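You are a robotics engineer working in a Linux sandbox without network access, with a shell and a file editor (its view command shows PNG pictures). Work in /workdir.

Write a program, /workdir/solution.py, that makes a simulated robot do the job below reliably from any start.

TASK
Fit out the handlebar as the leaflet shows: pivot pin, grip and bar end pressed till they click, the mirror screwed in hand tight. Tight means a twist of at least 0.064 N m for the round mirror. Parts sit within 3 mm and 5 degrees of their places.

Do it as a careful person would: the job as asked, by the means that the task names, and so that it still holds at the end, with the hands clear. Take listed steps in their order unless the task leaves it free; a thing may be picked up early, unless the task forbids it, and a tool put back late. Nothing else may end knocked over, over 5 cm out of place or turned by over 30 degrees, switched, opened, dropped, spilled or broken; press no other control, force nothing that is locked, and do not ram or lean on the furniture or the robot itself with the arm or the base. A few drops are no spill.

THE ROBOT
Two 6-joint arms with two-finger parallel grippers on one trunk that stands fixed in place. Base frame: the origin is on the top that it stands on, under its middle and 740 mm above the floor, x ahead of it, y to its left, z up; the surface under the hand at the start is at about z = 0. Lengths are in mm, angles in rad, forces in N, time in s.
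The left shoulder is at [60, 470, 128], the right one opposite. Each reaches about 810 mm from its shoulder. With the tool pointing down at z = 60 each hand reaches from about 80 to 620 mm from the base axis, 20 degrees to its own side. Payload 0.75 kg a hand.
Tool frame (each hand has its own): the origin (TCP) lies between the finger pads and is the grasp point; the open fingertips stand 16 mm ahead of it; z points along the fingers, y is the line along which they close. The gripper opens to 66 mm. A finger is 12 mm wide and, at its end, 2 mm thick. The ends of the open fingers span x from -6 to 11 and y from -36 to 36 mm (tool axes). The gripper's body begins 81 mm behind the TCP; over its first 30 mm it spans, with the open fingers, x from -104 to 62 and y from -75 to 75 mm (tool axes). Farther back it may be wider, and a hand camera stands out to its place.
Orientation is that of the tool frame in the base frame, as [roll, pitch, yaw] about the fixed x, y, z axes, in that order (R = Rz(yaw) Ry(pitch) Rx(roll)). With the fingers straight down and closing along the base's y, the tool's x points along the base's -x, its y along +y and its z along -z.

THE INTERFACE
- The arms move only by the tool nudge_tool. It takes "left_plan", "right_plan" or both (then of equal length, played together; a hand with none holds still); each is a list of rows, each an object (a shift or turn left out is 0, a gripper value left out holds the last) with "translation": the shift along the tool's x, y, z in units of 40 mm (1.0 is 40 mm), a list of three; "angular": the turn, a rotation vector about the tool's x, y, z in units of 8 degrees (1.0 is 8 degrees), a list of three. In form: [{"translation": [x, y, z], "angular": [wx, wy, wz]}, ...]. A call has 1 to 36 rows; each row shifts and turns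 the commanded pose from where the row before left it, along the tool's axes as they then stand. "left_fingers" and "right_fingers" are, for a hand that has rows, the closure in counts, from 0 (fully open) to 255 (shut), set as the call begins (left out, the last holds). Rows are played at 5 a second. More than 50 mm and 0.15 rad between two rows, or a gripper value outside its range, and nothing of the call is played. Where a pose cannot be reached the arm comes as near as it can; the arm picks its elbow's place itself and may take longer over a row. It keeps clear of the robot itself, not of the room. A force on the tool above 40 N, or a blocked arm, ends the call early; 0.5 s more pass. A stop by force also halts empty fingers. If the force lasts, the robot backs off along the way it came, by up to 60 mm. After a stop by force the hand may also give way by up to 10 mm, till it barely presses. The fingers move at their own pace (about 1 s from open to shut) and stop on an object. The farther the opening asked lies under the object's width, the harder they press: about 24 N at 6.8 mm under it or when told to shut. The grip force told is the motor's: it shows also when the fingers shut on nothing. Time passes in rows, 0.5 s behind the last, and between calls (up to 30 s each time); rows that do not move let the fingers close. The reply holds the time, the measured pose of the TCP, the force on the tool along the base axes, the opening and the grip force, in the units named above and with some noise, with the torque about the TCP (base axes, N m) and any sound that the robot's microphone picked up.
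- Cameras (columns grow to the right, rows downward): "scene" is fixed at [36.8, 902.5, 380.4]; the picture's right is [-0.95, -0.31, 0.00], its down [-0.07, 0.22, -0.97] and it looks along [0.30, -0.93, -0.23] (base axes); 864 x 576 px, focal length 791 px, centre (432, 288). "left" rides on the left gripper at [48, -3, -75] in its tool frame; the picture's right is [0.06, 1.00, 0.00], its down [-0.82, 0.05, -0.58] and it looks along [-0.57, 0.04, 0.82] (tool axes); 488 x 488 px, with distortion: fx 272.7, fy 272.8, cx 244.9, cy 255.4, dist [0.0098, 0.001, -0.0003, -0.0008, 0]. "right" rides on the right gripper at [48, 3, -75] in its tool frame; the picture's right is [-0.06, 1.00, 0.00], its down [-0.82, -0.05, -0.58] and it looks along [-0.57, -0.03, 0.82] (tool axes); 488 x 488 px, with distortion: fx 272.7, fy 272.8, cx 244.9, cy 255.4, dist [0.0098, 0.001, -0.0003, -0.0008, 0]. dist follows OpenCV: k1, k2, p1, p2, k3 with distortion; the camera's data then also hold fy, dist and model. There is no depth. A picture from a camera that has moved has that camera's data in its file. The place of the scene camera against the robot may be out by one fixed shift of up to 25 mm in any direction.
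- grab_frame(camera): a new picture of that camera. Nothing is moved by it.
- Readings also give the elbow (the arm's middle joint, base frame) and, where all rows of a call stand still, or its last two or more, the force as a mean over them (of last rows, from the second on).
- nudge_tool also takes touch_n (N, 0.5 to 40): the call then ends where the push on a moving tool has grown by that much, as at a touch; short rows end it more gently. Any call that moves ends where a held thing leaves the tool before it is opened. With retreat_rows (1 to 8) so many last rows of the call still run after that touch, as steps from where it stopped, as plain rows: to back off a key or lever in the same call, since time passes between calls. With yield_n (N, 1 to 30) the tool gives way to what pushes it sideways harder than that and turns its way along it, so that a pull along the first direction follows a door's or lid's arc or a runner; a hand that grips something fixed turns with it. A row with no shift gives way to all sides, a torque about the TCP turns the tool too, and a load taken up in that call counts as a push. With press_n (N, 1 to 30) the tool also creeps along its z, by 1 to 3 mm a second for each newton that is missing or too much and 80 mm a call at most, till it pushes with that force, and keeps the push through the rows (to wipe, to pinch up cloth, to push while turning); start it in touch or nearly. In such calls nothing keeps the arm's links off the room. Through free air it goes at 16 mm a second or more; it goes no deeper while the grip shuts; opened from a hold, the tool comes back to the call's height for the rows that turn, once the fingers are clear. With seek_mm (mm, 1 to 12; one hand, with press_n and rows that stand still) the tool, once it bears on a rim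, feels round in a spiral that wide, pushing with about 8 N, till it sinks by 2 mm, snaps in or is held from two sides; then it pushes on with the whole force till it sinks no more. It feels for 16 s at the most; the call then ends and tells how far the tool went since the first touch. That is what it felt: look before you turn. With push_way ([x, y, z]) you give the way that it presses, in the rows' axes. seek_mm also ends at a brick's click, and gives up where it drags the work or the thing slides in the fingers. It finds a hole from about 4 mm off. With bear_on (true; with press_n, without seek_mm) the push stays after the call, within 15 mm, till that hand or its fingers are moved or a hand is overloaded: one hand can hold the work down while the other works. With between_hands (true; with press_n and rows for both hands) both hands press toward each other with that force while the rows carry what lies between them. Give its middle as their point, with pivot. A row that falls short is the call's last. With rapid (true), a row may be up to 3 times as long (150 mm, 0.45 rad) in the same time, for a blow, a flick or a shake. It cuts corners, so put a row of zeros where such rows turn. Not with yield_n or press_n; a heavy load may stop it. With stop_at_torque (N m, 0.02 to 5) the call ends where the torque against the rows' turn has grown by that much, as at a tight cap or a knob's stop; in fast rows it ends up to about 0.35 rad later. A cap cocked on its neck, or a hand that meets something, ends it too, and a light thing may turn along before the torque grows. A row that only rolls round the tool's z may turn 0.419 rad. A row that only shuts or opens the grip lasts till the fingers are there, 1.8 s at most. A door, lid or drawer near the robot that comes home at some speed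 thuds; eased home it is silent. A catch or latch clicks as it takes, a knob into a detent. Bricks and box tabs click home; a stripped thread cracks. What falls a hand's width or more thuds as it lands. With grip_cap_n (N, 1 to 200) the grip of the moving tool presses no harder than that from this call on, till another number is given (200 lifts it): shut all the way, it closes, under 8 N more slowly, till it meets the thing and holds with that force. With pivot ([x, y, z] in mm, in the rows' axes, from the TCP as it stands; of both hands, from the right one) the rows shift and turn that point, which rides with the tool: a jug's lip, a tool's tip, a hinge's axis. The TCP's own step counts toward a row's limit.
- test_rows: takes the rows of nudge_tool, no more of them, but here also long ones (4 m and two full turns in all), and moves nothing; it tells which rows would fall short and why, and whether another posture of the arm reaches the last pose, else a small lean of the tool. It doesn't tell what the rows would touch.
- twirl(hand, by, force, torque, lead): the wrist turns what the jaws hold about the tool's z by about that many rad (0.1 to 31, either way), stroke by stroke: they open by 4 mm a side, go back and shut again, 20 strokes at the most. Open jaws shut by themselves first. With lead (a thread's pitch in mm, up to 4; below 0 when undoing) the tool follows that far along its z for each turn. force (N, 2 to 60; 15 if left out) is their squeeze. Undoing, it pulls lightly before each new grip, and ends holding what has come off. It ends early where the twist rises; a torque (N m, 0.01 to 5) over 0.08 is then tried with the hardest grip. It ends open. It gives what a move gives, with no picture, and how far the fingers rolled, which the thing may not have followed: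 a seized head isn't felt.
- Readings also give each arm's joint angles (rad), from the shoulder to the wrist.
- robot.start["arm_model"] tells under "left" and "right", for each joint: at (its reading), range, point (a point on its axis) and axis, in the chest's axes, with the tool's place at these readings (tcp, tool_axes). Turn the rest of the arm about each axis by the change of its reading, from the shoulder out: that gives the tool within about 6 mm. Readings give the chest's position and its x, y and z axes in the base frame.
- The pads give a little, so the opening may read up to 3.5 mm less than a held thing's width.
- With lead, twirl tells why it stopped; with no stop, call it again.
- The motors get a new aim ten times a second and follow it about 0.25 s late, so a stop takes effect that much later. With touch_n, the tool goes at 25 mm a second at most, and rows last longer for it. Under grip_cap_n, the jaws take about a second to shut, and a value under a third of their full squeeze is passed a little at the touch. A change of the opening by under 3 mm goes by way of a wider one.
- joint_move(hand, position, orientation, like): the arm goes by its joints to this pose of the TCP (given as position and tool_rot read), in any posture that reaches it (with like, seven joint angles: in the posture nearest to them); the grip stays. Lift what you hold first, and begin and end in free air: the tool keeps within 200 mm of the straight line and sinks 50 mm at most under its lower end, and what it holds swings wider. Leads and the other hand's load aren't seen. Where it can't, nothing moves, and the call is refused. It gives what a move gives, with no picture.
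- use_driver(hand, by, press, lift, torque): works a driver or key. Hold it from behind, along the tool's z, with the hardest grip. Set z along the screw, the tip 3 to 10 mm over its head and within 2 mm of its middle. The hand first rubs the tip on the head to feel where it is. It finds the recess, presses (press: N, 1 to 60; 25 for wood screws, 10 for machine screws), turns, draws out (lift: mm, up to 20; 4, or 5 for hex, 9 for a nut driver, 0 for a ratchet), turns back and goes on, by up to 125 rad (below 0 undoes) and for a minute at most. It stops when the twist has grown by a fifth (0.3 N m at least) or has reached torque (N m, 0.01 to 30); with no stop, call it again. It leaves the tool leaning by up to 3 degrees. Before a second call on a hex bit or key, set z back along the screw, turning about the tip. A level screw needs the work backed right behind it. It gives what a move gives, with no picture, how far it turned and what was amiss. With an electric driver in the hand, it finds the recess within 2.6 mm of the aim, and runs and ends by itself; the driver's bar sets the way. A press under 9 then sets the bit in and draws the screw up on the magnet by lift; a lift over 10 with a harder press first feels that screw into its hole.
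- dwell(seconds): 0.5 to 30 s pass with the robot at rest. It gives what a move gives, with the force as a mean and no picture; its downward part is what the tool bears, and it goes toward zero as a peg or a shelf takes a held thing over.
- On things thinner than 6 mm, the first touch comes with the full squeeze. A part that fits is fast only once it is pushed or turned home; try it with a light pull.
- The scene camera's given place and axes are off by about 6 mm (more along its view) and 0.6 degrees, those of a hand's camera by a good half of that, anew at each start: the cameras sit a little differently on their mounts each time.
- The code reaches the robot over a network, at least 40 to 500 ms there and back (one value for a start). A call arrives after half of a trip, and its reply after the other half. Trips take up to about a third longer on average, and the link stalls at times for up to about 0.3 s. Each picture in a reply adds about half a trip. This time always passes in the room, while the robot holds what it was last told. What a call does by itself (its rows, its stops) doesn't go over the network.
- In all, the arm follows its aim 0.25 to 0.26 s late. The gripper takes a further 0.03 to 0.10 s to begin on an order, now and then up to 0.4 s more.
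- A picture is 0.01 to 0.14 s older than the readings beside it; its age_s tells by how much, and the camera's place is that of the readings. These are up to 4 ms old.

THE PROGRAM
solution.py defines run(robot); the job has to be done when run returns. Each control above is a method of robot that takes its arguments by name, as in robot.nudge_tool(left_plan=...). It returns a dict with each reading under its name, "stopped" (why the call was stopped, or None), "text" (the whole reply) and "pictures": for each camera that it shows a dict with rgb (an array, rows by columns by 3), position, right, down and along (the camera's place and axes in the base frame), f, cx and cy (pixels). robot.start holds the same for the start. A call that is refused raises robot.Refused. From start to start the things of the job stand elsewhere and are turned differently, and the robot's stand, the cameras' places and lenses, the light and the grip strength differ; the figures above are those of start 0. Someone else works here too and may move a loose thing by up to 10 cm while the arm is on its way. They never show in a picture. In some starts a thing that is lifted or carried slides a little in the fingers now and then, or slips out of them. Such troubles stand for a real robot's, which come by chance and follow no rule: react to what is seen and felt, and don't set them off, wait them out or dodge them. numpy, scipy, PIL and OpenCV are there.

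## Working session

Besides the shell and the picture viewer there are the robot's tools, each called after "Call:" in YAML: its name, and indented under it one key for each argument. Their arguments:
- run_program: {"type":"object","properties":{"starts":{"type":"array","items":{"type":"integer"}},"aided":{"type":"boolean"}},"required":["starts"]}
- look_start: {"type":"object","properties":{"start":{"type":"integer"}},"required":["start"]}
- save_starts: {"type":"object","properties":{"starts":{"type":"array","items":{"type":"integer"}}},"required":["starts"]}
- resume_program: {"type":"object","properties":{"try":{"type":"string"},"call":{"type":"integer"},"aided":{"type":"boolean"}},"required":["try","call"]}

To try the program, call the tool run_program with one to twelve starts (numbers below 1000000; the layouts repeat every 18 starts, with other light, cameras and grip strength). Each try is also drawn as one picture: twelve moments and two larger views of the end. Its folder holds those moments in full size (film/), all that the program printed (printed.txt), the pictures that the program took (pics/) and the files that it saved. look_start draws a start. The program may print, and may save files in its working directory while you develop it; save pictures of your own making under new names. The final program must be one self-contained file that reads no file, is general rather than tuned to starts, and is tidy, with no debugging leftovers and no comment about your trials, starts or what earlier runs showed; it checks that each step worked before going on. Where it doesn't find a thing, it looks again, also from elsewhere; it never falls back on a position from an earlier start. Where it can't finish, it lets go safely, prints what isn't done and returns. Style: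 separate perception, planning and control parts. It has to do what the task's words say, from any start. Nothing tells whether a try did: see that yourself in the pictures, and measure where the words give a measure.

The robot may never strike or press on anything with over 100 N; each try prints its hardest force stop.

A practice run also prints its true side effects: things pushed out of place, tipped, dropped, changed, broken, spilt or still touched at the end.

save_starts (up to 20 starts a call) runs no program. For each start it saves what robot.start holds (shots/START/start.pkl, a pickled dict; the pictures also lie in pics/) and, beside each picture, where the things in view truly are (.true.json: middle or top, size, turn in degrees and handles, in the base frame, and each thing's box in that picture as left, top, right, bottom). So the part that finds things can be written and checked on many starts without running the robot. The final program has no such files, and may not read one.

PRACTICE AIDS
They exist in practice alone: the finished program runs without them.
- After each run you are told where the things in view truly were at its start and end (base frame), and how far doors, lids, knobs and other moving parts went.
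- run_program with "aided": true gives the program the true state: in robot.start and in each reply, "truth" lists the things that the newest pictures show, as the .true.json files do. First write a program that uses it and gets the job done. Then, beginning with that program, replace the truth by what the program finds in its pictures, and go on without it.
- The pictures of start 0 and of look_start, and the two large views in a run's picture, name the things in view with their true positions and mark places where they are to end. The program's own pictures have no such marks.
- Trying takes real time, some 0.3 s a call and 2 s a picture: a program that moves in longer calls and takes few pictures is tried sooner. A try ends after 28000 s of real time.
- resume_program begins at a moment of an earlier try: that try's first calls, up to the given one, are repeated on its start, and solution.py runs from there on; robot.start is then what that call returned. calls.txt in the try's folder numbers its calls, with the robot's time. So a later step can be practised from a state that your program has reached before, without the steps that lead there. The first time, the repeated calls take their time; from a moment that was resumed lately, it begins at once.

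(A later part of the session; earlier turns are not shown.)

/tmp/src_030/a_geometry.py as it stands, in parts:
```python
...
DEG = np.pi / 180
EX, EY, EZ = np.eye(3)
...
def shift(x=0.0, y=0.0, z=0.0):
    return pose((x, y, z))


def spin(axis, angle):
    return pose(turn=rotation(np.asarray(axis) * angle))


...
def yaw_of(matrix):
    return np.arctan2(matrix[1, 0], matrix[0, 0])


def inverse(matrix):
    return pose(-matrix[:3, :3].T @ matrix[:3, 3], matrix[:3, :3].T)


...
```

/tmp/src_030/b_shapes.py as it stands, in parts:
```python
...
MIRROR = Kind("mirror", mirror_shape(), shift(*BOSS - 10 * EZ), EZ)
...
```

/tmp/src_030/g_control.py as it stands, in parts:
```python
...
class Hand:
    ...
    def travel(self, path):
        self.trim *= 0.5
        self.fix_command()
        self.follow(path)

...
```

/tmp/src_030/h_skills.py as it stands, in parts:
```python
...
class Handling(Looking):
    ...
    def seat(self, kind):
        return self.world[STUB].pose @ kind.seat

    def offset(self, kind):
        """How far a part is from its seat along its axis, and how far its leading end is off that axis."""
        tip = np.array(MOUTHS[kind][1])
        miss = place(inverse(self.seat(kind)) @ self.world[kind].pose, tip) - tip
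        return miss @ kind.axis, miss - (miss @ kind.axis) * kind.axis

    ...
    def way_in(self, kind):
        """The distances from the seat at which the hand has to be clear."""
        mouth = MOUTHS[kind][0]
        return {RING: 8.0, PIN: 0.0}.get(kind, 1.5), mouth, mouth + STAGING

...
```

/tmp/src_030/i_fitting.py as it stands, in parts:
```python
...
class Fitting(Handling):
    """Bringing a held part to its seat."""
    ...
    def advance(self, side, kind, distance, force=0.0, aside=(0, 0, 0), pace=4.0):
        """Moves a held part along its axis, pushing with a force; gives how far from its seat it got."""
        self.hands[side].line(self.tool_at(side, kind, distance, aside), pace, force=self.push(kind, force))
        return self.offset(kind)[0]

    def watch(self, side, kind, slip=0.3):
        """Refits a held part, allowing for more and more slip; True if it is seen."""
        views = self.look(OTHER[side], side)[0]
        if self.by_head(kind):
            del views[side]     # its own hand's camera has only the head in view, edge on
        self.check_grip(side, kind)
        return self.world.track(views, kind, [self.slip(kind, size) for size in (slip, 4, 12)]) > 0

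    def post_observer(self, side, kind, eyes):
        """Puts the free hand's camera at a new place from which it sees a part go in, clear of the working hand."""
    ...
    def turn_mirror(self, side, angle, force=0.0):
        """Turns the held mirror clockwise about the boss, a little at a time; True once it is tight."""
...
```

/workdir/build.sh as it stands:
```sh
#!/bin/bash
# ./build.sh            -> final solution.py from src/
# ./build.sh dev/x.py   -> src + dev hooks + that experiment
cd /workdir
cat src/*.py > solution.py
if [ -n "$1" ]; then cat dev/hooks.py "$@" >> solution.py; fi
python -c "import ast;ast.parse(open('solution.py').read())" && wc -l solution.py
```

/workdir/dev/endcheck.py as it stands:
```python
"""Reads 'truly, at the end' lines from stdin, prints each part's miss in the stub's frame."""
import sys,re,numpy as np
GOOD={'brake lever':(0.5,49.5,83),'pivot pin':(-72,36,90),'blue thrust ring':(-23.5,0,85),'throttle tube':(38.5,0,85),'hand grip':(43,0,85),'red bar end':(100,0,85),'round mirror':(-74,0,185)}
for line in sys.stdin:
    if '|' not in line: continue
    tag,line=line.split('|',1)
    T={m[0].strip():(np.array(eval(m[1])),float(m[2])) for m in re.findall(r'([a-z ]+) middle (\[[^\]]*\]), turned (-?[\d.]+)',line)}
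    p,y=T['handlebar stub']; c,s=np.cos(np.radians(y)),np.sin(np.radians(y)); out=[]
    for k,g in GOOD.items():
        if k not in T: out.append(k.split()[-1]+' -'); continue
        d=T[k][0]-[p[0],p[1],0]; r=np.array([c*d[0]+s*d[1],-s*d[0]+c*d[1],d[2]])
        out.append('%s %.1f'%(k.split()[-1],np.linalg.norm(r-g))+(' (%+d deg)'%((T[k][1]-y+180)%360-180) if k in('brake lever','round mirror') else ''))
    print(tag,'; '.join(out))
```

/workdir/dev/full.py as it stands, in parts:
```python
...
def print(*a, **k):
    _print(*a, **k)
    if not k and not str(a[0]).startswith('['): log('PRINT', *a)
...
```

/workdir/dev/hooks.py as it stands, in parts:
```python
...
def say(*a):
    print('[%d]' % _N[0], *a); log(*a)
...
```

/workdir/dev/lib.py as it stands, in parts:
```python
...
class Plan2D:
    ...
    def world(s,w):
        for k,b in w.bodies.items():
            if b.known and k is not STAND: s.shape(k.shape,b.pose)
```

View /workdir/runs/030_start104/film.png

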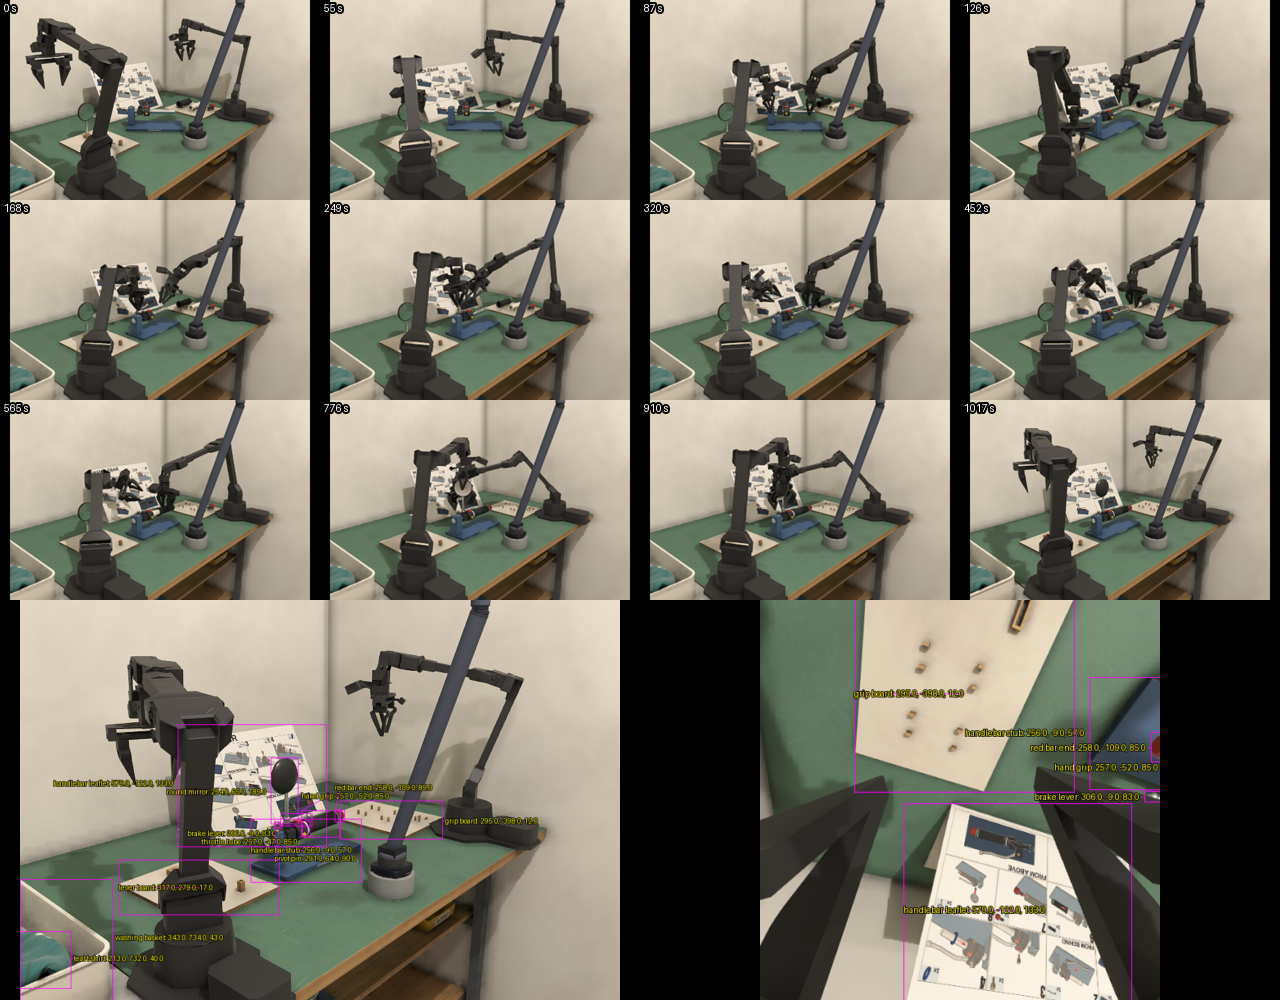

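```bash
cd /workdir; cat > /tmp/yaws.py <<'EOF'
import sys,re,glob,pickle,os,numpy as np
exec(open('/workdir/src/a_geometry.py').read())
for run in sorted(glob.glob('runs/02[4-9]_start*')):
    if not os.path.exists(run+'/log.txt'): continue
    L=open(run+'/log.txt').read().splitlines()
    tr=[l for l in L if 'TRUE round mirror' in l]
    T=[(i,l) for i,l in enumerate(L) if 'turned [' in l]
    if not tr or not T: continue
    ent=[i for i,l in enumerate(L) if '> enter' in l and 'mirror' in l]
    T=[(i,l) for i,l in T if i>ent[-1]] if ent else T
    if not T: continue
    tags=[re.search(r'see (\S+) mirror OK',l) for l in L[:T[0][0]]]; tags=[m[1] for m in tags if m]
    def yaw(tag):
        d=pickle.load(open(run+'/ov/%s.pkl'%tag,'rb')); b=d['bodies']; k=[k for k in b if 'stub' in k][0]
        return np.degrees(yaw_of(inverse(b[k])@b['mirror']))
    last=[re.search(r'see (\S+) mirror OK',l) for l in L[T[-1][0]:]]; last=[m[1] for m in last if m]
    y0=yaw(tags[-1]); y1=yaw(last[-1]) if last else np.nan; yt=float(re.search(r'yaw (\S+)',tr[-1])[1])
    w=[l for l in L[:T[0][0]] if 'watched' in l][-1]; d0=re.search(r' d (\S+)',w)[1]
    strokes=[float(re.search(r'turned \[\s*(\S+)',l)[1].rstrip(']')) for i,l in T]
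    wig=any('wiggle mirror' in l for l in L[ent[-1]:]) if ent else None
    print(run[5:],'in %6.1f d0 %s wig %d  end est %6.1f true %6.1f  diff %6.1f'%(y0,d0,bool(wig),y1,(yt+180)%360-180,(y0-yt+180)%360-180),'n',len(T),'first %.2f'%strokes[0],'tz',re.search(r'tz \[(.*?)\]',T[-1][1])[1].split()[-1])
EOF
python /tmp/yaws.py
```

```text
024_start11 in -176.5 d0 4.6 wig 0  end est -177.5 true -176.0  diff   -0.5 n 8 first 5.50 tz 0.41
024_start13 in -178.8 d0 4.5 wig 1  end est -178.9 true -178.0  diff   -0.8 n 8 first 5.53 tz 0.41
024_start14 in -178.8 d0 5.3 wig 0  end est -179.4 true -179.0  diff    0.2 n 8 first 5.51 tz 0.48
024_start15 in  178.2 d0 4.8 wig 0  end est  177.3 true  178.0  diff    0.2 n 8 first 5.51 tz 0.47
024_start16 in  174.8 d0 5.5 wig 1  end est  174.3 true  175.0  diff   -0.2 n 8 first 5.50 tz 0.42
024_start17 in -174.8 d0 5.3 wig 0  end est -175.3 true -175.0  diff    0.2 n 8 first 5.51 tz 0.42
024_start2 in  176.8 d0 5.2 wig 0  end est  176.2 true  177.0  diff   -0.2 n 8 first 5.50 tz 0.4
024_start4 in  179.2 d0 5.1 wig 0  end est  179.7 true -180.0  diff   -0.8 n 10 first 4.02 tz 0.35
024_start6 in  175.8 d0 5.3 wig 0  end est  175.9 true  176.0  diff   -0.2 n 8 first 5.50 tz 0.44
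024_start8 in  166.3 d0 5.3 wig 0  end est  165.3 true  166.0  diff    0.3 n 8 first 5.51 tz 0.35
024_start9 in  165.6 d0 5.3 wig 0  end est  165.8 true  166.0  diff   -0.4 n 8 first 5.48 tz 0.39
025_start4 in -161.2 d0 4.9 wig 0  end est -161.2 true -161.0  diff   -0.2 n 8 first 5.50 tz 0.48
025_start5 in  175.8 d0 5.1 wig 0  end est  176.5 true  177.0  diff   -1.2 n 8 first 5.50 tz 0.42
027_start36 in  163.9 d0 4.9 wig 0  end est  163.9 true  164.0  diff   -0.1 n 8 first 5.50 tz 0.4
027_start37 in -170.0 d0 5.5 wig 0  end est -169.7 true -170.0  diff    0.0 n 8 first 5.49 tz 0.48
027_start38 in  179.4 d0 5.0 wig 0  end est  179.2 true  179.0  diff    0.4 n 8 first 5.49 tz 0.42
027_start39 in  175.7 d0 4.7 wig 0  end est  175.6 true  176.0  diff   -0.3 n 8 first 5.48 tz 0.33
027_start40 in -161.4 d0 4.9 wig 0  end est -161.1 true -161.0  diff   -0.4 n 8 first 5.51 tz 0.39
027_start41 in  177.8 d0 4.8 wig 0  end est  178.0 true  179.0  diff   -1.2 n 8 first 5.50 tz 0.42
027_start42 in  173.3 d0 6.1 wig 1  end est   83.6 true   85.0  diff   88.3 n 8 first 5.53 tz 0.5
027_start43 in  174.7 d0 4.8 wig 0  end est  174.9 true  176.0  diff   -1.3 n 8 first 5.50 tz 0.45
027_start44 in  164.1 d0 4.9 wig 0  end est  163.5 true  164.0  diff    0.1 n 8 first 5.49 tz 0.41
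027_start45 in  166.2 d0 5.1 wig 0  end est  166.3 true  166.0  diff    0.2 n 8 first 5.51 tz 0.38
027_start46 in -171.5 d0 5.4 wig 0  end est  173.8 true  174.0  diff   14.5 n 8 first 5.48 tz 0.37
027_start47 in -176.8 d0 4.7 wig 0  end est -176.3 true -177.0  diff    0.2 n 8 first 5.51 tz 0.41
028_start48 in -170.8 d0 5.0 wig 0  end est -171.9 true -171.0  diff    0.2 n 8 first 5.50 tz 0.33
028_start49 in -178.3 d0 6.0 wig 0  end est -179.7 true -180.0  diff    1.7 n 8 first 5.51 tz 0.42
028_start50 in -178.5 d0 4.9 wig 0  end est -178.6 true -179.0  diff    0.5 n 8 first 5.48 tz 0.41
028_start51 in  177.3 d0 5.8 wig 0  end est  123.0 true  123.0  diff   54.3 n 8 first 5.51 tz 0.67
028_start52 in  177.2 d0 5.3 wig 0  end est  176.5 true  177.0  diff    0.2 n 8 first 5.50 tz 0.41
028_start58 in -161.7 d0 4.8 wig 0  end est -161.2 true -162.0  diff    0.3 n 8 first 5.50 tz 0.39
028_start61 in  174.2 d0 4.9 wig 1  end est  159.8 true  160.0  diff   14.2 n 8 first 5.49 tz 0.45
029_start54 in -136.5 d0 5.0 wig 0  end est -136.3 true -136.0  diff   -0.5 n 9 first 2.91 tz 0.35
029_start56 in   30.8 d0 5.2 wig 0  end est   15.2 true   15.0  diff   15.8 n 9 first 2.94 tz 0.42
029_start57 in   29.6 d0 5.1 wig 0  end est   29.3 true   30.0  diff   -0.4 n 9 first 2.90 tz 0.48
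029_start58 in -159.1 d0 5.0 wig 0  end est -159.4 true -160.0  diff    0.9 n 8 first 5.50 tz 0.35
029_start59 in  174.9 d0 5.1 wig 0  end est  175.1 true  174.0  diff    0.9 n 8 first 5.49 tz 0.22
029_start60 in   10.5 d0 4.8 wig 0  end est   11.5 true   12.0  diff   -1.5 n 9 first 2.57 tz 0.23
029_start61 in -165.0 d0 5.1 wig 0  end est -166.0 true -166.0  diff    1.0 n 9 first 2.72 tz 0.44
029_start62 in  178.7 d0 5.0 wig 0  end est  179.6 true  179.0  diff   -0.3 n 9 first 2.65 tz 0.39
029_start63 in -172.1 d0 5.4 wig 0  end est  172.4 true  173.0  diff   14.9 n 9 first 2.76 tz 0.47
```

```bash
cd /workdir
sed -n '/^def head_holds/,/^def plan_vantage/p' src/f_plan.py; sed -n '/^def plan_mating/,/^def plan_lay_down/p' src/f_plan.py; cat dev/drops.py | head -30; cat /tmp/opt.py
```

```text
def head_holds():
    """The holds in which the wrist can turn the mirror."""
    return pinches([(0, 1.2, MIRROR_HEAD)], 10, 19.4, (0,), 0, pad=0)


def stem_holds(heights, tilts, best_tilt):
    """Holds on the mirror's stem, from before or behind the head, with the wrist tilted toward that."""
    return [replace(hold, tool=spin(EZ, turn * DEG) @ spin(EY, -np.pi / 2) @ hold.tool)
            for turn in (-115, -90, -65, 65, 90, 115)
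            for hold in pinches([(height, 0, 0) for height in heights], 4, 9, tilts, best_tilt, (3, 3))]


@functools.lru_cache(maxsize=None)
def holds(kind):
    """The holds in which a part may be brought to its seat."""
    if kind is LEVER:
        return lever_holds(DOWNWARD)
    if kind is PIN:
        return pinches([(0, 0, 12.2)], 3.2, 12.8, (-55, -45, -30, -15, 0, 15, 30, 45, 55), 15, (0, None))
    if kind is RING:
        by_the_tips = pinches([(1.6, 0, -3.4)], 0, 36, (40, 45, 52), 24, (2, 2), pad=PAD_X)
        return pinches([(0, 0, 0)], 5, 36, (-30, -15, 0, 12, 24, 36, 50, 65), 24, (0, 1.5), pad=2) + by_the_tips
    if kind in (TUBE, GRIP):
        overlap, width = (7, 27) if kind is TUBE else (8, 34.2)
        return pinches([(5, 0, 0), (-10, 0, 0), (18, 0, 0)], overlap, width, range(-45, 46, 15), 10, (0, 1))
    if kind is PLUG:
        return [hold for overlap, cost in ((5.5, 0), (3.5, 0.7))
                for hold in pinches([(15, 0, 0)], overlap, 30.8, range(-30, 61, 15), 15, (cost, cost + 1))]
    return head_holds() + stem_holds([43], (5, 15, 25, 35), 25)


@functools.lru_cache(maxsize=None)
def passing_holds(kind):
    """The holds in which a part may be taken to lay it down elsewhere or to hand it over."""
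    if kind is LEVER:
        return holds(kind) + lever_holds(np.eye(4))
    if kind is PIN:
        by_the_shank = pinches([(0, 0, -4), (0, 0, -11)], 2.5, 5.8, range(60, 136, 15), 90, (2, 2))
        return pinches([(0, 0, 10.5)], 3.2, 12.8, range(45, 136, 15), 90) + by_the_shank
    if kind is PLUG:
        return holds(kind) + pinches([(15, 0, 0)], 5.5, 30.8, (-45, -60, -90), -45)
    if kind is MIRROR:
        return stem_holds([58, 43, 30], range(-45, 16, 15), 0)
    return holds(kind)


def rolls(kind, count):
    """Turns of a part about its axis."""
    return np.array([spin(kind.axis, angle) for angle in np.arange(count) * 2 * np.pi / count])


def vantages(target, distances, flattest):
    """Camera poses all round a point: for each place, many ways to turn the camera roughly toward it."""
    places = itertools.product(distances, range(flattest, 90, 11), range(0, 360, 18))
    distance, height, bearing = np.array(list(places)).T
    upright = Rotation.from_euler("ZX", np.c_[bearing, -90 - height], degrees=True).as_matrix()
    angles = np.random.default_rng(0).uniform((-180, -30, -22), (180, -2, 22), (40 * len(upright), 3))
    cameras = np.tile(np.eye(4), (len(upright), 40, 1, 1))
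    askew = Rotation.from_euler("ZXY", angles, degrees=True).as_matrix().reshape(-1, 40, 3, 3)
    cameras[..., :3, :3] = upright[:, None] @ askew
    cameras[..., :3, 3] = (target - distance[:, None] * upright[..., 2])[:, None]
    return cameras.reshape(-1, 4, 4)


def framing_cost(cameras, points):
    """The cost of points that lie off the middle of the picture, outside it or behind the open fingers."""
    local = (points - cameras[:, None, :3, 3]) @ cameras[:, :3, :3]
    u, v = np.abs(local[..., 0] / local[..., 2]), local[..., 1] / local[..., 2]
    lost = (u > 0.75) | (np.abs(v) > 0.78) | (v > -0.28) & (u > 0.28)
    return 3 * lost.mean(axis=1) + 2 * (u.mean(axis=1) ** 2 + (v.mean(axis=1) + 0.28) ** 2)


def plan_vantage(arm, points, distances, solids, covers, height=55, unlike=()):
def plan_mating(side, kind, seat, in_hand, distances, width, solids, least):
    """The roll of a held part that lets it go to its seat from those distances, and the cost; or None."""
    ends = seat @ rolls(kind, 1 if kind is LEVER else 24)
    options = np.stack([ends @ shift(*kind.axis * distance) @ inverse(in_hand) for distance in distances], axis=1)
    best = choose(side, options, np.zeros(len(ends)), hand_balls(round(width)), solids, least, ample=4)
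    return best and (ends[best[0]], best[1])


def approaches(kind, options, count):
    """The tool poses on the way in, in a part's frame, and the cost, for holds at each roll of a round part."""
    turns = rolls(kind, count if kind.round else 1)
    tools = (turns @ np.array([hold.tool for hold in options])[:, None]).reshape(-1, 1, 4, 4)
    backs = np.array([shift(z=-back) for back in (0, 4, 12, HOVER)])
    return tools @ backs, np.repeat([hold.cost for hold in options], len(turns))


def unsunk(kind, where, solids):
    """A part's pose, raised as far as it is believed to lie inside the mat or a board."""
    slabs, points = [([piece], at) for shape, at in solids for piece in shape if piece in SLABS], part_points(kind)
    for _ in range(3):
        where = shift(z=max(-gaps_to(slabs, place(where, points), np.zeros(len(points))).min(), 0)) @ where
    return where


def plan_pick(side, kind, where, options, solids, tried=()):
    """The best of some holds for taking a part, rather unlike the tool poses tried before; or None."""
    where, best = unsunk(kind, where, solids), None
    for width, (spare, extra) in itertools.product({hold.width for hold in options}, ((18, 0), (9, 0.3))):
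        tools, costs = approaches(kind, [hold for hold in options if hold.width == width], 72)
        for tool in tried:
            differences = (where @ tools[:, 0] - tool)[:, :3] * (50, 50, 50, 1)
            costs = costs + 0.4 * (np.linalg.norm(differences, axis=(1, 2)) < 14)
        balls = np.vstack([hand_balls(round(width)), hand_balls(round(width + spare))])
        found = choose(side, where @ tools, costs + extra, balls, solids, -2.2, 3)
        if found and (not best or found[1] < best.cost):
            best = Hold(tools[found[0], 0], found[1], width, width + spare)
    return best


def plan_transfer(kind, in_hand, tools, costs, takers, solids_at):
    """The best of many tool poses at which a held part is left for one of the takers (side: holds), or None."""
    found = []
    for side, options in takers.items():
        if options:
            reaches, hold_costs = approaches(kind, options, 18)
            tips = hand_balls(round(options[0].width))[::3]
            for tool, cost in zip(tools, costs):
                ways = tool @ in_hand @ reaches[:, ::3]
                totals = (hold_costs + strain(side, ways).max(axis=1))[lowest(ways[:, 0], tips) > -2]
                found.append((cost + totals.min(initial=np.inf), side, tool))
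    for cost, side, tool in sorted(found, key=lambda option: option[0])[:25]:
        if np.isfinite(cost) and plan_pick(side, kind, tool @ in_hand, takers[side], solids_at(tool)):
            return tool
    return None


def plan_lay_down(side, kind, in_hand, width, solids, takers=None):

# dev only: lets go of some parts on the way, once each, to practise the recovery
_PLAN = {}
_travel = Hand.travel
def _my_travel(self, path):
    w = self.rig.world
    if not _PLAN:
        seed = int(abs(self.rig.robot.start['right_position'][0] * 1e3 + self.rig.robot.start['left_position'][1] * 77 + int(self.rig.robot.start['pictures']['left']['rgb'].sum())))
        r = np.random.default_rng(seed)
        _PLAN.update({k: None for k in PARTS}); pool = _ONLY or PARTS
        for i in r.permutation(len(pool))[:_DROPS]: _PLAN[pool[i]] = r.choice([0, 0, 0, r.uniform(.05, _FAR)]), r.normal(size=3) * (_ASIDE, _ASIDE, 0)
        log('DROP PLAN', {k.name: v for k, v in _PLAN.items()})
    for k in PARTS:
        if w[k].parent is self.arm and _PLAN[k] is not None:
            (share, aside), _PLAN[k] = _PLAN[k], None
            if share: p = paced([self.pose, *path], 10); _travel(self, p[:int(share * len(p)) + 1])
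            else: self.line(shift(*aside) @ self.pose)
            say('DROP', k.name, 'share %.2f at' % share, w[k].pose[:3, 3].round())
            self.grip(min(self.arm.width + 14, OPEN))
            if k is MIRROR: self.line(self.pose @ shift(z=-15))
            self.grip(0); self.lose_command()
            raise Setback('let go on purpose')
    _travel(self, path)
Hand.travel = _my_travel
_DROPS = 3; _FAR = .4; _ASIDE = 4
_ONLY = [MIRROR]
```

```bash
cd /workdir; sed -n '/^class Handling/,$p' src/h_skills.py
```

```text
class Handling(Looking):
    """Taking parts, passing them on and letting them go, and sliding the stub."""

    def __init__(self, robot):
        super().__init__(robot)
        self.tried = {kind: [] for kind in PARTS}       # the tool poses at which each part has been gripped

    def seat(self, kind):
        return self.world[STUB].pose @ kind.seat

    def offset(self, kind):
        """How far a part is from its seat along its axis, and how far its leading end is off that axis."""
        tip = np.array(MOUTHS[kind][1])
        miss = place(inverse(self.seat(kind)) @ self.world[kind].pose, tip) - tip
        return miss @ kind.axis, miss - (miss @ kind.axis) * kind.axis

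    def slant(self, kind):
        """The angle between a part and its seat."""
        turn = inverse(self.seat(kind)) @ self.world[kind].pose
        if kind is LEVER:
            return np.linalg.norm(rotation_vector(turn))
        return np.arccos(np.clip(kind.axis @ turn[:3, :3] @ kind.axis, -1, 1))

    def entered(self, kind):
        distance, aside = self.offset(kind)
        return -6 < distance < MOUTHS[kind][0] - 3.5 and np.linalg.norm(aside) < 6 and self.slant(kind) < 20 * DEG

    def way_in(self, kind):
        """The distances from the seat at which the hand has to be clear."""
        mouth = MOUTHS[kind][0]
        return {RING: 8.0, PIN: 0.0}.get(kind, 1.5), mouth, mouth + STAGING

    def mating(self, side, kind, in_hand, width, least):
        return plan_mating(side, kind, self.seat(kind), in_hand, self.way_in(kind), width + 8,
                           self.world.solids([kind]), least)

    def mating_as_held(self, side, kind):
        return self.mating(side, kind, self.world[kind].local, self.hands[side].arm.width, -2.5)

    def fitting_holds(self, side, kind):
        """The holds in which an arm can bring a part to its seat, with the cost of that."""
        options = head_holds() if kind is MIRROR and self.entered(kind) else holds(kind)
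        plans = [(hold, self.mating(side, kind, inverse(hold.tool), hold.width, 0.5)) for hold in options]
        return [replace(hold, cost=hold.cost + plan[1]) for hold, plan in plans if plan]

    def pick_plan(self, side, kind, options):
        giver = self.world.arms[OTHER[side]].solids() if self.holder(kind) else []
        return plan_pick(side, kind, self.world[kind].pose, options, self.world.solids([kind]) + giver,
                         self.tried[kind])

    def hover(self, side, kind, options):
        """Puts the open hand before a part, and gives the hold for it."""
        body = self.world[kind]
        for _ in range(3):
            hold = self.pick_plan(side, kind, options)
            if hold is None:
                raise Setback(f"no way to take the {kind.name}")
            planned = body.pose @ hold.tool
            self.travel(side, planned @ shift(z=-HOVER))
            if not self.sees(kind, side):
                raise Setback(f"the {kind.name} is not where it was")
            if distance_between(body.pose @ hold.tool, planned) < 8:
                return hold
        raise Setback(f"the {kind.name} does not stay put")

    def take(self, side, kind, options):
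        hand, hold = self.hands[side], self.hover(side, kind, options)
        goal = self.world[kind].pose @ hold.tool
        other = [(shape, shift(z=FAR) @ where) for shape, where in self.world.arms[OTHER[side]].solids()]
        if clearances(side, shift(z=FAR) @ goal[None], hand_balls(OPEN), other)[0] < 15:
            self.park(OTHER[side])
        self.tried[kind].append(goal)
        hand.grip(hold.opening)
        hand.line(goal @ shift(z=-14))
        hand.settle(goal @ shift(z=-14), within=1.2, tries=3)
        hand.line(goal, pace=6)
        hand.settle(goal, within=0.9, tries=3)
        hand.grip(0)
        if abs(hand.arm.width - hold.width + 1) > 3.5:
            self.world.loosen(kind, spread(4, 4))
            hand.grip(hold.opening)
            hand.line(goal @ shift(z=-HOVER))
            raise Setback(f"the fingers missed the {kind.name}")
        pads = shift(PAD_X, 0, 10)
        slip = step_between(goal @ pads, hand.pose @ pads) * (1, 0, 1, kind is LEVER, 1, 0)
        in_hand = inverse(hold.tool @ pads @ step_pose(slip) @ inverse(pads))
        self.world.put(kind, hand.pose @ in_hand, np.zeros((6, 6)), hand.arm)
        self.world.loosen(kind, self.slip(kind, 1.5) + spread(0.4, 0))

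    def pick_up(self, kind):
        """Takes a part, in a hold in which it can be fitted if there is one."""
        worker = WORKERS[kind]
        for side, fitting in ((worker, True), (OTHER[worker], True), (OTHER[worker], False), (worker, False)):
            options = self.fitting_holds(side, kind) if fitting else passing_holds(kind)
            if self.pick_plan(side, kind, options):
                self.take(side, kind, options)
                if not self.entered(kind):
                    self.hands[side].line(shift(z=LIFT) @ self.hands[side].pose, pace=8)
                return self.check_grip(side, kind)
        raise Setback(f"no way to take the {kind.name}")

    def pass_on(self, side, kind):
        """Lays a part down, or hands it to the other arm, so that it can be taken in a better way."""
        fitting = {taker: self.fitting_holds(taker, kind) for taker in SHOULDERS}
        for takers in (fitting, {OTHER[side]: passing_holds(kind)}):
            if self.lay_down(side, kind, takers):
                return self.locate(kind)
            if self.hand_over(side, kind, takers[OTHER[side]]):
                return
        raise Setback(f"the {kind.name} cannot be fitted as it is held")

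    def fetch(self, kind):
        """Gets a part that has been located into a hand that can fit it; gives that hand's side."""
        for _ in range(6):
            side = self.holder(kind)
            if side is None:
                self.pick_up(kind)
            elif self.entered(kind) or self.mating_as_held(side, kind):
                return side
            else:
                self.pass_on(side, kind)
        raise Setback(f"the {kind.name} is not got into a fit hold")

    def hand_over(self, side, kind, options):
        """Passes a part to the other hand in the air; False if that can take it in none of these holds."""
        hand, solids = self.hands[side], self.world.solids([kind])
        goal, options = plan_offer(side, kind, self.world[kind].local, hand.arm.width, solids, options)
        if goal is None:
            return False
        self.park(OTHER[side])
        self.travel(side, goal)
        self.check_grip(side, kind)
        self.world.loosen(kind, self.slip(kind, 2))
        self.take(OTHER[side], kind, options)
        hand.grip(hand.arm.width + 14)
        self.draw_back(side)
        return True

    def lay_down(self, side, kind, takers=None):
        """Lays a part on the mat; False if there is no room, or none where one of the takers gets at it."""
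        hand = self.hands[side]
        goal = plan_lay_down(side, kind, self.world[kind].local, hand.arm.width, self.world.solids([kind]), takers)
        if goal is None:
            return False
        self.travel(side, shift(z=LIFT) @ goal)
        hand.line(goal, pace=6)
        self.let_go(side, kind)
        self.draw_back(side)
        self.world.loosen(kind, spread(4, 4))
        return True

    def lost(self, side, kind):
        return self.hands[side].arm.width < 0.5 * min(hold.width for hold in passing_holds(kind))

    def check_grip(self, side, kind):
        if self.lost(side, kind):
            raise Setback(f"the {kind.name} has slipped out")

    def slip(self, kind, size):
        """The covariance of a held part's sliding between the pads by about so many mm, and turning there."""
        doubt = spread([size, 0.12, size], np.array([1.5 if kind is LEVER else 0.9, 1.5, 0.6]) * size)
        return carried(doubt, shift(-PAD_X, 0, -10) @ self.world[kind].local)

    def let_go(self, side, kind, parent=None):
        """Opens the fingers a little, so that the part stays where it is."""
        hand = self.hands[side]
        hand.relax()
        self.world.put(kind, self.world[kind].pose, spread(1.5, 2), parent)
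        hand.grip(OPEN if kind is MIRROR else hand.arm.width + 14)

    def draw_back(self, side, distance=HOVER):
        hand = self.hands[side]
        hand.line(hand.pose @ shift(z=-distance), pace=10)
        hand.grip(OPEN)

    def stub_spot(self):
        where = self.world[STUB].pose
        return np.r_[where[:2, 3], yaw_of(where)]

    def arrange_stub(self):
        """Slides the stub to where both arms can work on it, in as few holds as will do."""
        for _ in range(6):
            mast = rolls(PIN, 24)[:, :2, 0] * 62
            fixed = [ground_points(kind, self.world[kind].pose) for kind in (LEVER_BOARD, GRIP_BOARD, LEAFLET)]
            loose = [ground_points(kind, self.world[kind].pose) for kind in PARTS
                     if self.world[kind].known and self.world[kind].parent is None]
            spots = plan_slide(self.stub_spot(), np.vstack([mast, *fixed]), np.vstack([mast, *loose]))
            if np.linalg.norm((spots[-1] - spots[0]) / WORKING_RANGE) < 0.7:
                return
            path = [flat_pose(*spot) for spot in spots]
            riders = [kind for kind in PARTS if self.world[kind].parent is self.world[STUB]]
            solids = self.world.solids([STUB, *riders])
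            for count in range(len(path), 2, -2):
                chosen = plan_two_holds(path[:count], solids)
                if chosen:
                    self.slide_stub(path[:count], chosen)
                    break
            else:
                raise Setback("no way to hold the stub")
        raise Setback("the stub does not get to its working spot")

    def slide_stub(self, path, chosen):
        stub = self.world[STUB]
        for index, (side, hold) in enumerate(chosen.items()):
            self.travel(side, stub.pose @ hold.tool @ shift(z=-HOVER), make_way=index == 0)
        if not self.look(*chosen)[1] or distance_between(stub.pose, path[0]) > 15:
            raise Setback("the stub is not where it was")
        for side, hold in chosen.items():
            self.hands[side].line(stub.pose @ hold.tool)
            self.hands[side].settle(stub.pose @ hold.tool, within=1.5, turn=1.5 * DEG, tries=2)
        path = np.array([stub.pose, *paced(path, 5)])
        places = [hold.tool[0, 3] for hold in chosen.values()]
        forces = np.array([sliding_forces(step, places) for step in map(step_between, path, path[1:])])
        try:
            for side in chosen:
                self.hands[side].grip(0)
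            aims = {}
            for index, (side, hold) in enumerate(chosen.items()):
                hand = self.hands[side]
                aims[hand] = [hand.aims_along([where @ hold.tool], where[:3, :3] @ force)[0]
                              for where, force in zip(path[1:], forces[:, index])]
            self.rig.play(aims)
        finally:
            post, bar = (self.hands[side].pose @ inverse(hold.tool) for side, hold in chosen.items())
            post, bar = place(post, (-121, 0, 84)), place(bar, (55, 0, BAR_Z))
            yaw = np.arctan2(*(bar - post)[1::-1])
            self.world.put(STUB, flat_pose(*post[:2], yaw) @ shift(121), flat_spread(6, 3))
            self.rig.play({hand: [hand.rest(hand.arm.joints)] for hand in self.hands.values()})
            for side in chosen:
                self.hands[side].grip(OPEN)
            for side in chosen:
                self.hands[side].line(self.hands[side].pose @ shift(z=-HOVER))
        if not self.look(*chosen)[1]:
            raise Setback("the stub is not where it was slid to")
```

```bash
cd /workdir; grep -n "def tool_for" -A12 src/*.py; grep -n "^MOUTHS" -A4 src/*.py; grep -n "class Kind" -A14 src/b_shapes.py; cat src/g_control.py; grep -n "LIMITS\|RANGE" src/b_tarm.py
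```

```text
src/f_plan.py:389:def tool_for(kind, target, in_hand, near):
src/f_plan.py-390-    """The tool pose that puts a held part on a target; a free roll is set to keep the tool as it is."""
src/f_plan.py-391-    if kind is not LEVER:
src/f_plan.py-392-        now = (near @ in_hand)[:3, :3]
src/f_plan.py-393-        target = pose(target[:3, 3], turn_between(now @ kind.axis, target[:3, :3] @ kind.axis) @ now)
src/f_plan.py-394-    return target @ inverse(in_hand)
src/f_plan.py-395-
src/f_plan.py-396-
src/f_plan.py-397-def stub_holds(end):
src/f_plan.py-398-    """Holds on the stub's post or on its bar, for sliding it over the mat."""
src/f_plan.py-399-    options = []
src/f_plan.py-400-    for roll in (0, -18, 18, -36, 36):
src/f_plan.py-401-        turn = spin(EX, roll * DEG) @ DOWNWARD
src/h_skills.py:194:MOUTHS = {LEVER: (20.9, (-8.9, -9, 0)), PIN: (22.1, (0, 0, -16.5)), RING: (126.3, (-2.5, 0, 0)),
src/h_skills.py-195-          TUBE: (121.3, (-59.5, 0, 0)), GRIP: (114.0, (-59, 0, 0)), PLUG: (29.7, (-28, 0, 0)),
src/h_skills.py-196-          MIRROR: (10.0, (0, 0, 0))}
src/h_skills.py-197-STAGING = 22.0
src/h_skills.py-198-
141:class Kind:
142-    """A sort of thing. A part has a seat on the stub and comes off it along its axis."""
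143-    name: str
144-    shape: list
145-    seat: np.ndarray = None
146-    axis: np.ndarray = None
147-    round: bool = False
148-
149-
150-STUB = Kind("handlebar stub", stub_shape())
151-LEVER_BOARD = Kind("lever board", lever_board_shape())
152-GRIP_BOARD = Kind("grip board", grip_board_shape())
153-LEAFLET = Kind("leaflet", leaflet_shape())
154-STAND = Kind("surroundings", trunk_shape() + BOUNDS)
155-LEVER = Kind("brake lever", lever_shape(), shift(*PIN_HOLE[:2], 85.55), EY)
# ======================================================================================
# Control
# ======================================================================================

STIFFNESS = np.array([190.0, 300, 320, 70, 170, 16]) * 1000      # N mm / rad, for each joint
LANDING = 0.002                                                 # scatter of a joint that stick-slips to rest
MAX_ROWS = 36
FULL_GRIP = 200


class Setback(Exception):
    """Something did not go as meant; the step is to be looked at and tried again."""

    def __init__(self, message, tries=1):
        super().__init__(message)
        self.tries = tries      # how many of a step's tries it uses up


def dead_band(side, joints):
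    """The middle and the half width of the commands, less the reading, at which each joint stays put."""
    links = posture(side, joints)
    drop = jacobian(side, joints, links.tool[:3, 3] - 110 * links.tool[:3, 2])[2]
    elbow = UPPER_ARM * np.sin(joints[1] + ELBOW_OFFSET)
    upper = np.array([2.6, 1.8 - 0.019 * elbow, 0, 1.9, 3.2, 2.3])
    lower = np.array([-2.6, -25.6 + 0.015 * drop[1] - 0.072 * elbow, -12.7, -1.9, -3.6, -1.4])
    return ((upper + lower) / 2 + drop * (0, 0, 0, 0.083, 0.047, 0)) / 1000, (upper - lower) / 2000


class Hand:
    """Moves one arm's tool to true poses, making up for sag and for the joints' friction."""

    def __init__(self, rig, side):
        self.rig, self.side, self.arm = rig, side, rig.world.arms[side]
        self.command, self.command_known = self.arm.reading, False
        self.lean = np.zeros(6)         # where in its dead band each joint's command stands, -1 to 1
        self.trim = np.zeros(6)

    @property
    def pose(self):
        return self.arm.pose

    def joints_for(self, tool):
        return solve_joints(self.side, self.arm.reading_for(tool))

    def aim(self, joints, force=(0, 0, 0)):
        """The command that brings the joints to these readings and pushes with a force there."""
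        middle, half = dead_band(self.side, joints)
        push = jacobian(self.side, joints)[:3].T @ force / STIFFNESS
        return posture(self.side, joints + middle + self.trim + self.lean * half + push).tool

    def aims_along(self, path, force=(0, 0, 0)):
        aims, before = [], self.arm.joints
        for tool in path:
            joints = self.joints_for(tool)
            self.lean = np.clip(self.lean + (joints - before) / LANDING, -1, 1)
            aims.append(self.aim(joints, force))
            before = joints
        return aims

    def rows(self, aims):
        """Relative rows that lead the command through these poses."""
        rows = []
        for aim in aims:
            step = step_between(self.command, aim)
            count = int(max(np.linalg.norm(step[:3]) / 48, np.linalg.norm(step[3:]) / 0.145)) + 1
            poses = [blend(self.command, aim, i / count) for i in range(count + 1)]
            for step in map(step_between, poses, poses[1:]):
                rows.append({"translation": (step[:3] / 40).tolist(), "angular": (step[3:] / (8 * DEG)).tolist()})
            self.command = aim
        return rows

    def lose_command(self):
        self.command, self.command_known = self.arm.reading, False
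        self.lean[:] = 0

    def fix_command(self):
        """Rows are relative, so after a stop the command is set to a known pose again, in free air."""
        if not self.command_known:
            self.lean[:] = 0
            self.command, self.command_known = self.aim(self.arm.joints), True
            with contextlib.suppress(Setback):      # if that is refused, the reading stands in for the command
                self.rig.call("joint_move", hand=self.side, position=self.command[:3, 3].tolist(),
                              orientation=Rotation.from_matrix(self.command[:3, :3]).as_euler("xyz").tolist(),
                              like=list(self.rig.reply[self.side + "_joint angles"]))

    def rest(self, joints):
        """The command in the middle of the dead band, at which the arm neither creeps nor presses."""
        self.lean[:] = 0
        return self.aim(joints)

    def follow(self, path, pace=32.0, force=None, **options):
        """Runs along true poses, so many mm a row. With a force, it is still pushing at the end."""
        path = paced([self.pose, *path], pace)
        aims = self.aims_along(path, np.zeros(3) if force is None else force)
        aims.append(aims[-1])
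        if force is None:
            aims.append(self.rest(self.joints_for(path[-1])))
        self.rig.play({self: aims}, **options)

    def travel(self, path):
        self.trim *= 0.5
        self.fix_command()
        self.follow(path)

    def line(self, goal, pace=12.0, **options):
        self.follow(straight_path(self.pose, goal, pace / 2), pace, **options)

    def relax(self):
        self.rig.play({self: [self.rest(self.arm.joints)]})

    def settle(self, goal, frame=None, within=0.7, turn=DEG, tries=4):
        """Brings a frame on the tool to its goal in free air, by short pulses of the fewest joints."""
        frame = goal if frame is None else frame
        weights = np.kron(np.eye(2), frame[:3, :3].T) / np.r_[np.ones(3) * within, np.ones(3) * turn][:, None]
        for _ in range(tries):
            wanted = self.joints_for(goal) - self.arm.joints
            point = frame[:3, 3] - goal[:3, 3] + self.arm.reading[:3, 3]
            effect = weights @ jacobian(self.side, self.arm.joints, point)
            if np.abs(effect @ wanted).max() < 1:
                return True
            change = cheapest_change(effect, wanted)
            target = self.arm.joints + change
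            self.lean = np.sign(change)
            self.rig.play({self: [self.aim(target)] * 2 + [self.rest(target)]})
            self.trim += np.clip(0.25 * (target - self.arm.joints), -0.001, 0.001) * (change != 0)
        return False

    def grip(self, width, cap=FULL_GRIP):
        counts = int(np.clip(round(255 * (1 - width / OPEN)), 0, 255))
        self.rig.play({self: [self.command]}, **{self.side + "_fingers": counts}, grip_cap_n=cap)


def cheapest_change(effect, wanted):
    """The joint steps that leave the least error, given that each joint that moves lands with scatter."""
    best, miss = (np.inf, None), effect @ wanted
    for moved in itertools.product((False, True), repeat=6):
        moved, change = np.array(moved), np.zeros(6)
        if moved.any():
            change[moved] = np.linalg.lstsq(effect[:, moved], miss, rcond=None)[0]
            cost = np.sum((effect @ change - miss) ** 2) + LANDING ** 2 * np.sum(effect[:, moved] ** 2)
            best = min(best, (cost, change), key=lambda option: option[0])
    return best[1]


def paced(path, pace):
    """Poses about a pace apart along a path, closer together where it starts and ends."""
    steps = np.array(list(map(step_between, path, path[1:])))
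    lengths = np.maximum(np.linalg.norm(steps[:, :3], axis=1), 200 * np.linalg.norm(steps[:, 3:], axis=1)) + 1e-6
    marks = np.cumsum(lengths)
    count = int(marks[-1] / pace) + 1
    shares = np.r_[0.5, np.ones(count - 1), 0.5] if count > 1 else np.ones(1)
    at = np.cumsum(shares) / shares.sum() * marks[-1]
    index = np.minimum(np.searchsorted(marks, at), len(marks) - 1)
    return [path[i] @ step_pose(steps[i] * (1 - (marks[i] - mark) / lengths[i])) for i, mark in zip(index, at)]


class Rig:
    """The link to the robot. Every reply goes to the world's estimate."""

    def __init__(self, robot):
        self.robot, self.reply = robot, robot.start
        self.world = World(robot.start)
        self.hands = {side: Hand(self, side) for side in SHOULDERS}
        self.clicked = False

    def call(self, control, **arguments):
        try:
            self.reply = getattr(self.robot, control)(**arguments)
        except self.robot.Refused as refusal:
            for hand in self.hands.values():
                hand.lose_command()
            raise Setback(f"the robot refused a move ({refusal})") from refusal
        for arm in self.world.arms.values():
            arm.take(self.reply)
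        self.clicked |= "snap" in str(self.reply.get("heard"))
        return self.reply

    def play(self, aims, **options):
        """Leads the commands of one hand or both through their poses."""
        plans = {hand: hand.rows(poses) for hand, poses in aims.items()}
        count = max(map(len, plans.values()))
        for plan in plans.values():
            plan += [{"translation": [0, 0, 0]}] * (count - len(plan))
        for first in range(0, count, MAX_ROWS):
            rows = {hand.side + "_plan": plan[first:first + MAX_ROWS] for hand, plan in plans.items()}
            reply = self.call("nudge_tool", **rows, **options)
            if reply["stopped"] or "out of reach" in reply["text"]:
                for hand in plans:
                    hand.lose_command()
                raise Setback(f"a move ended early ({reply['stopped'] or 'out of reach'})")

    def pictures(self, *sides):
        """New views, taken with the arms at rest and freshly read."""
        self.call("dwell", seconds=0.5)
        taken = [self.robot.grab_frame(camera=side)["pictures"][side] for side in sides]
        return {side: self.world.view(side, picture) for side, picture in zip(sides, taken)}
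```

```bash
cd /workdir; cat > dev/thread.py <<'EOF'

# dev only: how does the mirror's thread catch?
import json as _json
_ONLY = [MIRROR]; _V = [None]
def _variant(job):
    if _V[0] is None:
        c = next(t['centre'] for t in job.rig.robot.start['truth'] if t['name'] == 'handlebar stub')
        def centre(n):
            for f in ('scene', 'left', 'right'):
                for t in _json.load(open('/workdir/shots/%d/pics/000_%s.true.json' % (n, f)))['things']:
                    if t['name'] == 'handlebar stub': return t['centre']
            return [0, 0, 0]
        n = min(range(18), key=lambda n: np.linalg.norm(np.array(centre(n)) - c))
        _V[0] = 'ABCDEF'[n % 6]; say('VARIANT', _V[0])
    return _V[0]
def _yaw(job): return yaw_of(inverse(job.seat(MIRROR)) @ job.world[MIRROR].pose)
def _present(self, side, kind, eyes):
    start = dict(A=0, B=-30, C=-120, D=0, E=-120, F=-120)[_variant(self)] * DEG
    self.travel(side, self.seat(kind) @ shift(z=self.way_in(kind)[2]) @ spin(EZ, start) @ inverse(self.world[kind].local))
    self.post_observer(side, kind, eyes); self.watch(side, kind, 1.5)
Fitting.present = _present
_screw = Fitting.screw_in
def _my_screw(self, side):
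    v = _variant(self); say('entered at %.1f d %.1f wrist %.2f' % (_yaw(self) / DEG, self.offset(MIRROR)[0], self.hands[side].arm.joints[5]))
    if v == 'A': self.advance(side, MIRROR, 3, 5)
    if v in 'CDEF': self.advance(side, MIRROR, 3, 5)
    if v in 'BC': self.turn_mirror(side, _yaw(self), 3)
    if v == 'D': self.turn_mirror(side, 90 * DEG, 3); self.turn_mirror(side, -150 * DEG, 3)
    if v == 'E':
        self.advance(side, MIRROR, 8.5); self.watch(side, MIRROR, 1); say('lifted to d %.1f' % self.offset(MIRROR)[0])
        self.turn_mirror(side, _yaw(self)); self.advance(side, MIRROR, 4, 2); self.advance(side, MIRROR, 3, 5)
    if v == 'F': self.advance(side, MIRROR, 5); self.turn_mirror(side, _yaw(self))
    self.watch(side, MIRROR, 1); say('starting at %.1f d %.1f' % (_yaw(self) / DEG, self.offset(MIRROR)[0]))
    _screw(self, side); say('ended at %.1f' % (_yaw(self) / DEG))
Fitting.screw_in = _my_screw
EOF
./build.sh dev/full.py dev/thread.py; python - <<'EOF'
import json
for n in range(18):
    print(n,[t['centre'] for f in ('scene','left','right') for t in json.load(open('/workdir/shots/%d/pics/000_%s.true.json'%(n,f)))['things'] if t['name']=='handlebar stub'][:1],end='; ')
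EOF
grep -n "shots\|/workdir" dev/hooks.py
```

```text
2930 solution.py
0 [[308.0, -34.0, 57.0]]; 1 [[270.0, -20.0, 57.0]]; 2 [[389.0, -33.0, 57.0]]; 3 [[291.0, -20.0, 57.0]]; 4 [[275.0, -51.0, 57.0]]; 5 [[378.0, 99.0, 57.0]]; 6 [[301.0, -11.0, 57.0]]; 7 [[341.0, 74.0, 57.0]]; 8 [[321.0, -41.0, 57.0]]; 9 [[424.0, -39.0, 57.0]]; 10 [[328.0, -48.0, 57.0]]; 11 [[199.0, -15.0, 57.0]]; 12 [[350.0, -8.0, 57.0]]; 13 [[297.0, -26.0, 57.0]]; 14 [[273.0, -34.0, 57.0]]; 15 [[359.0, -52.0, 57.0]]; 16 [[234.0, -5.0, 57.0]]; 17 [[233.0, -33.0, 57.0]]; 71:    _N[0], job, T = U(open('/workdir/runs/%s/ck_%s.pkl' % (run, name), 'rb')).load(); _TRUTH.update(T)
```

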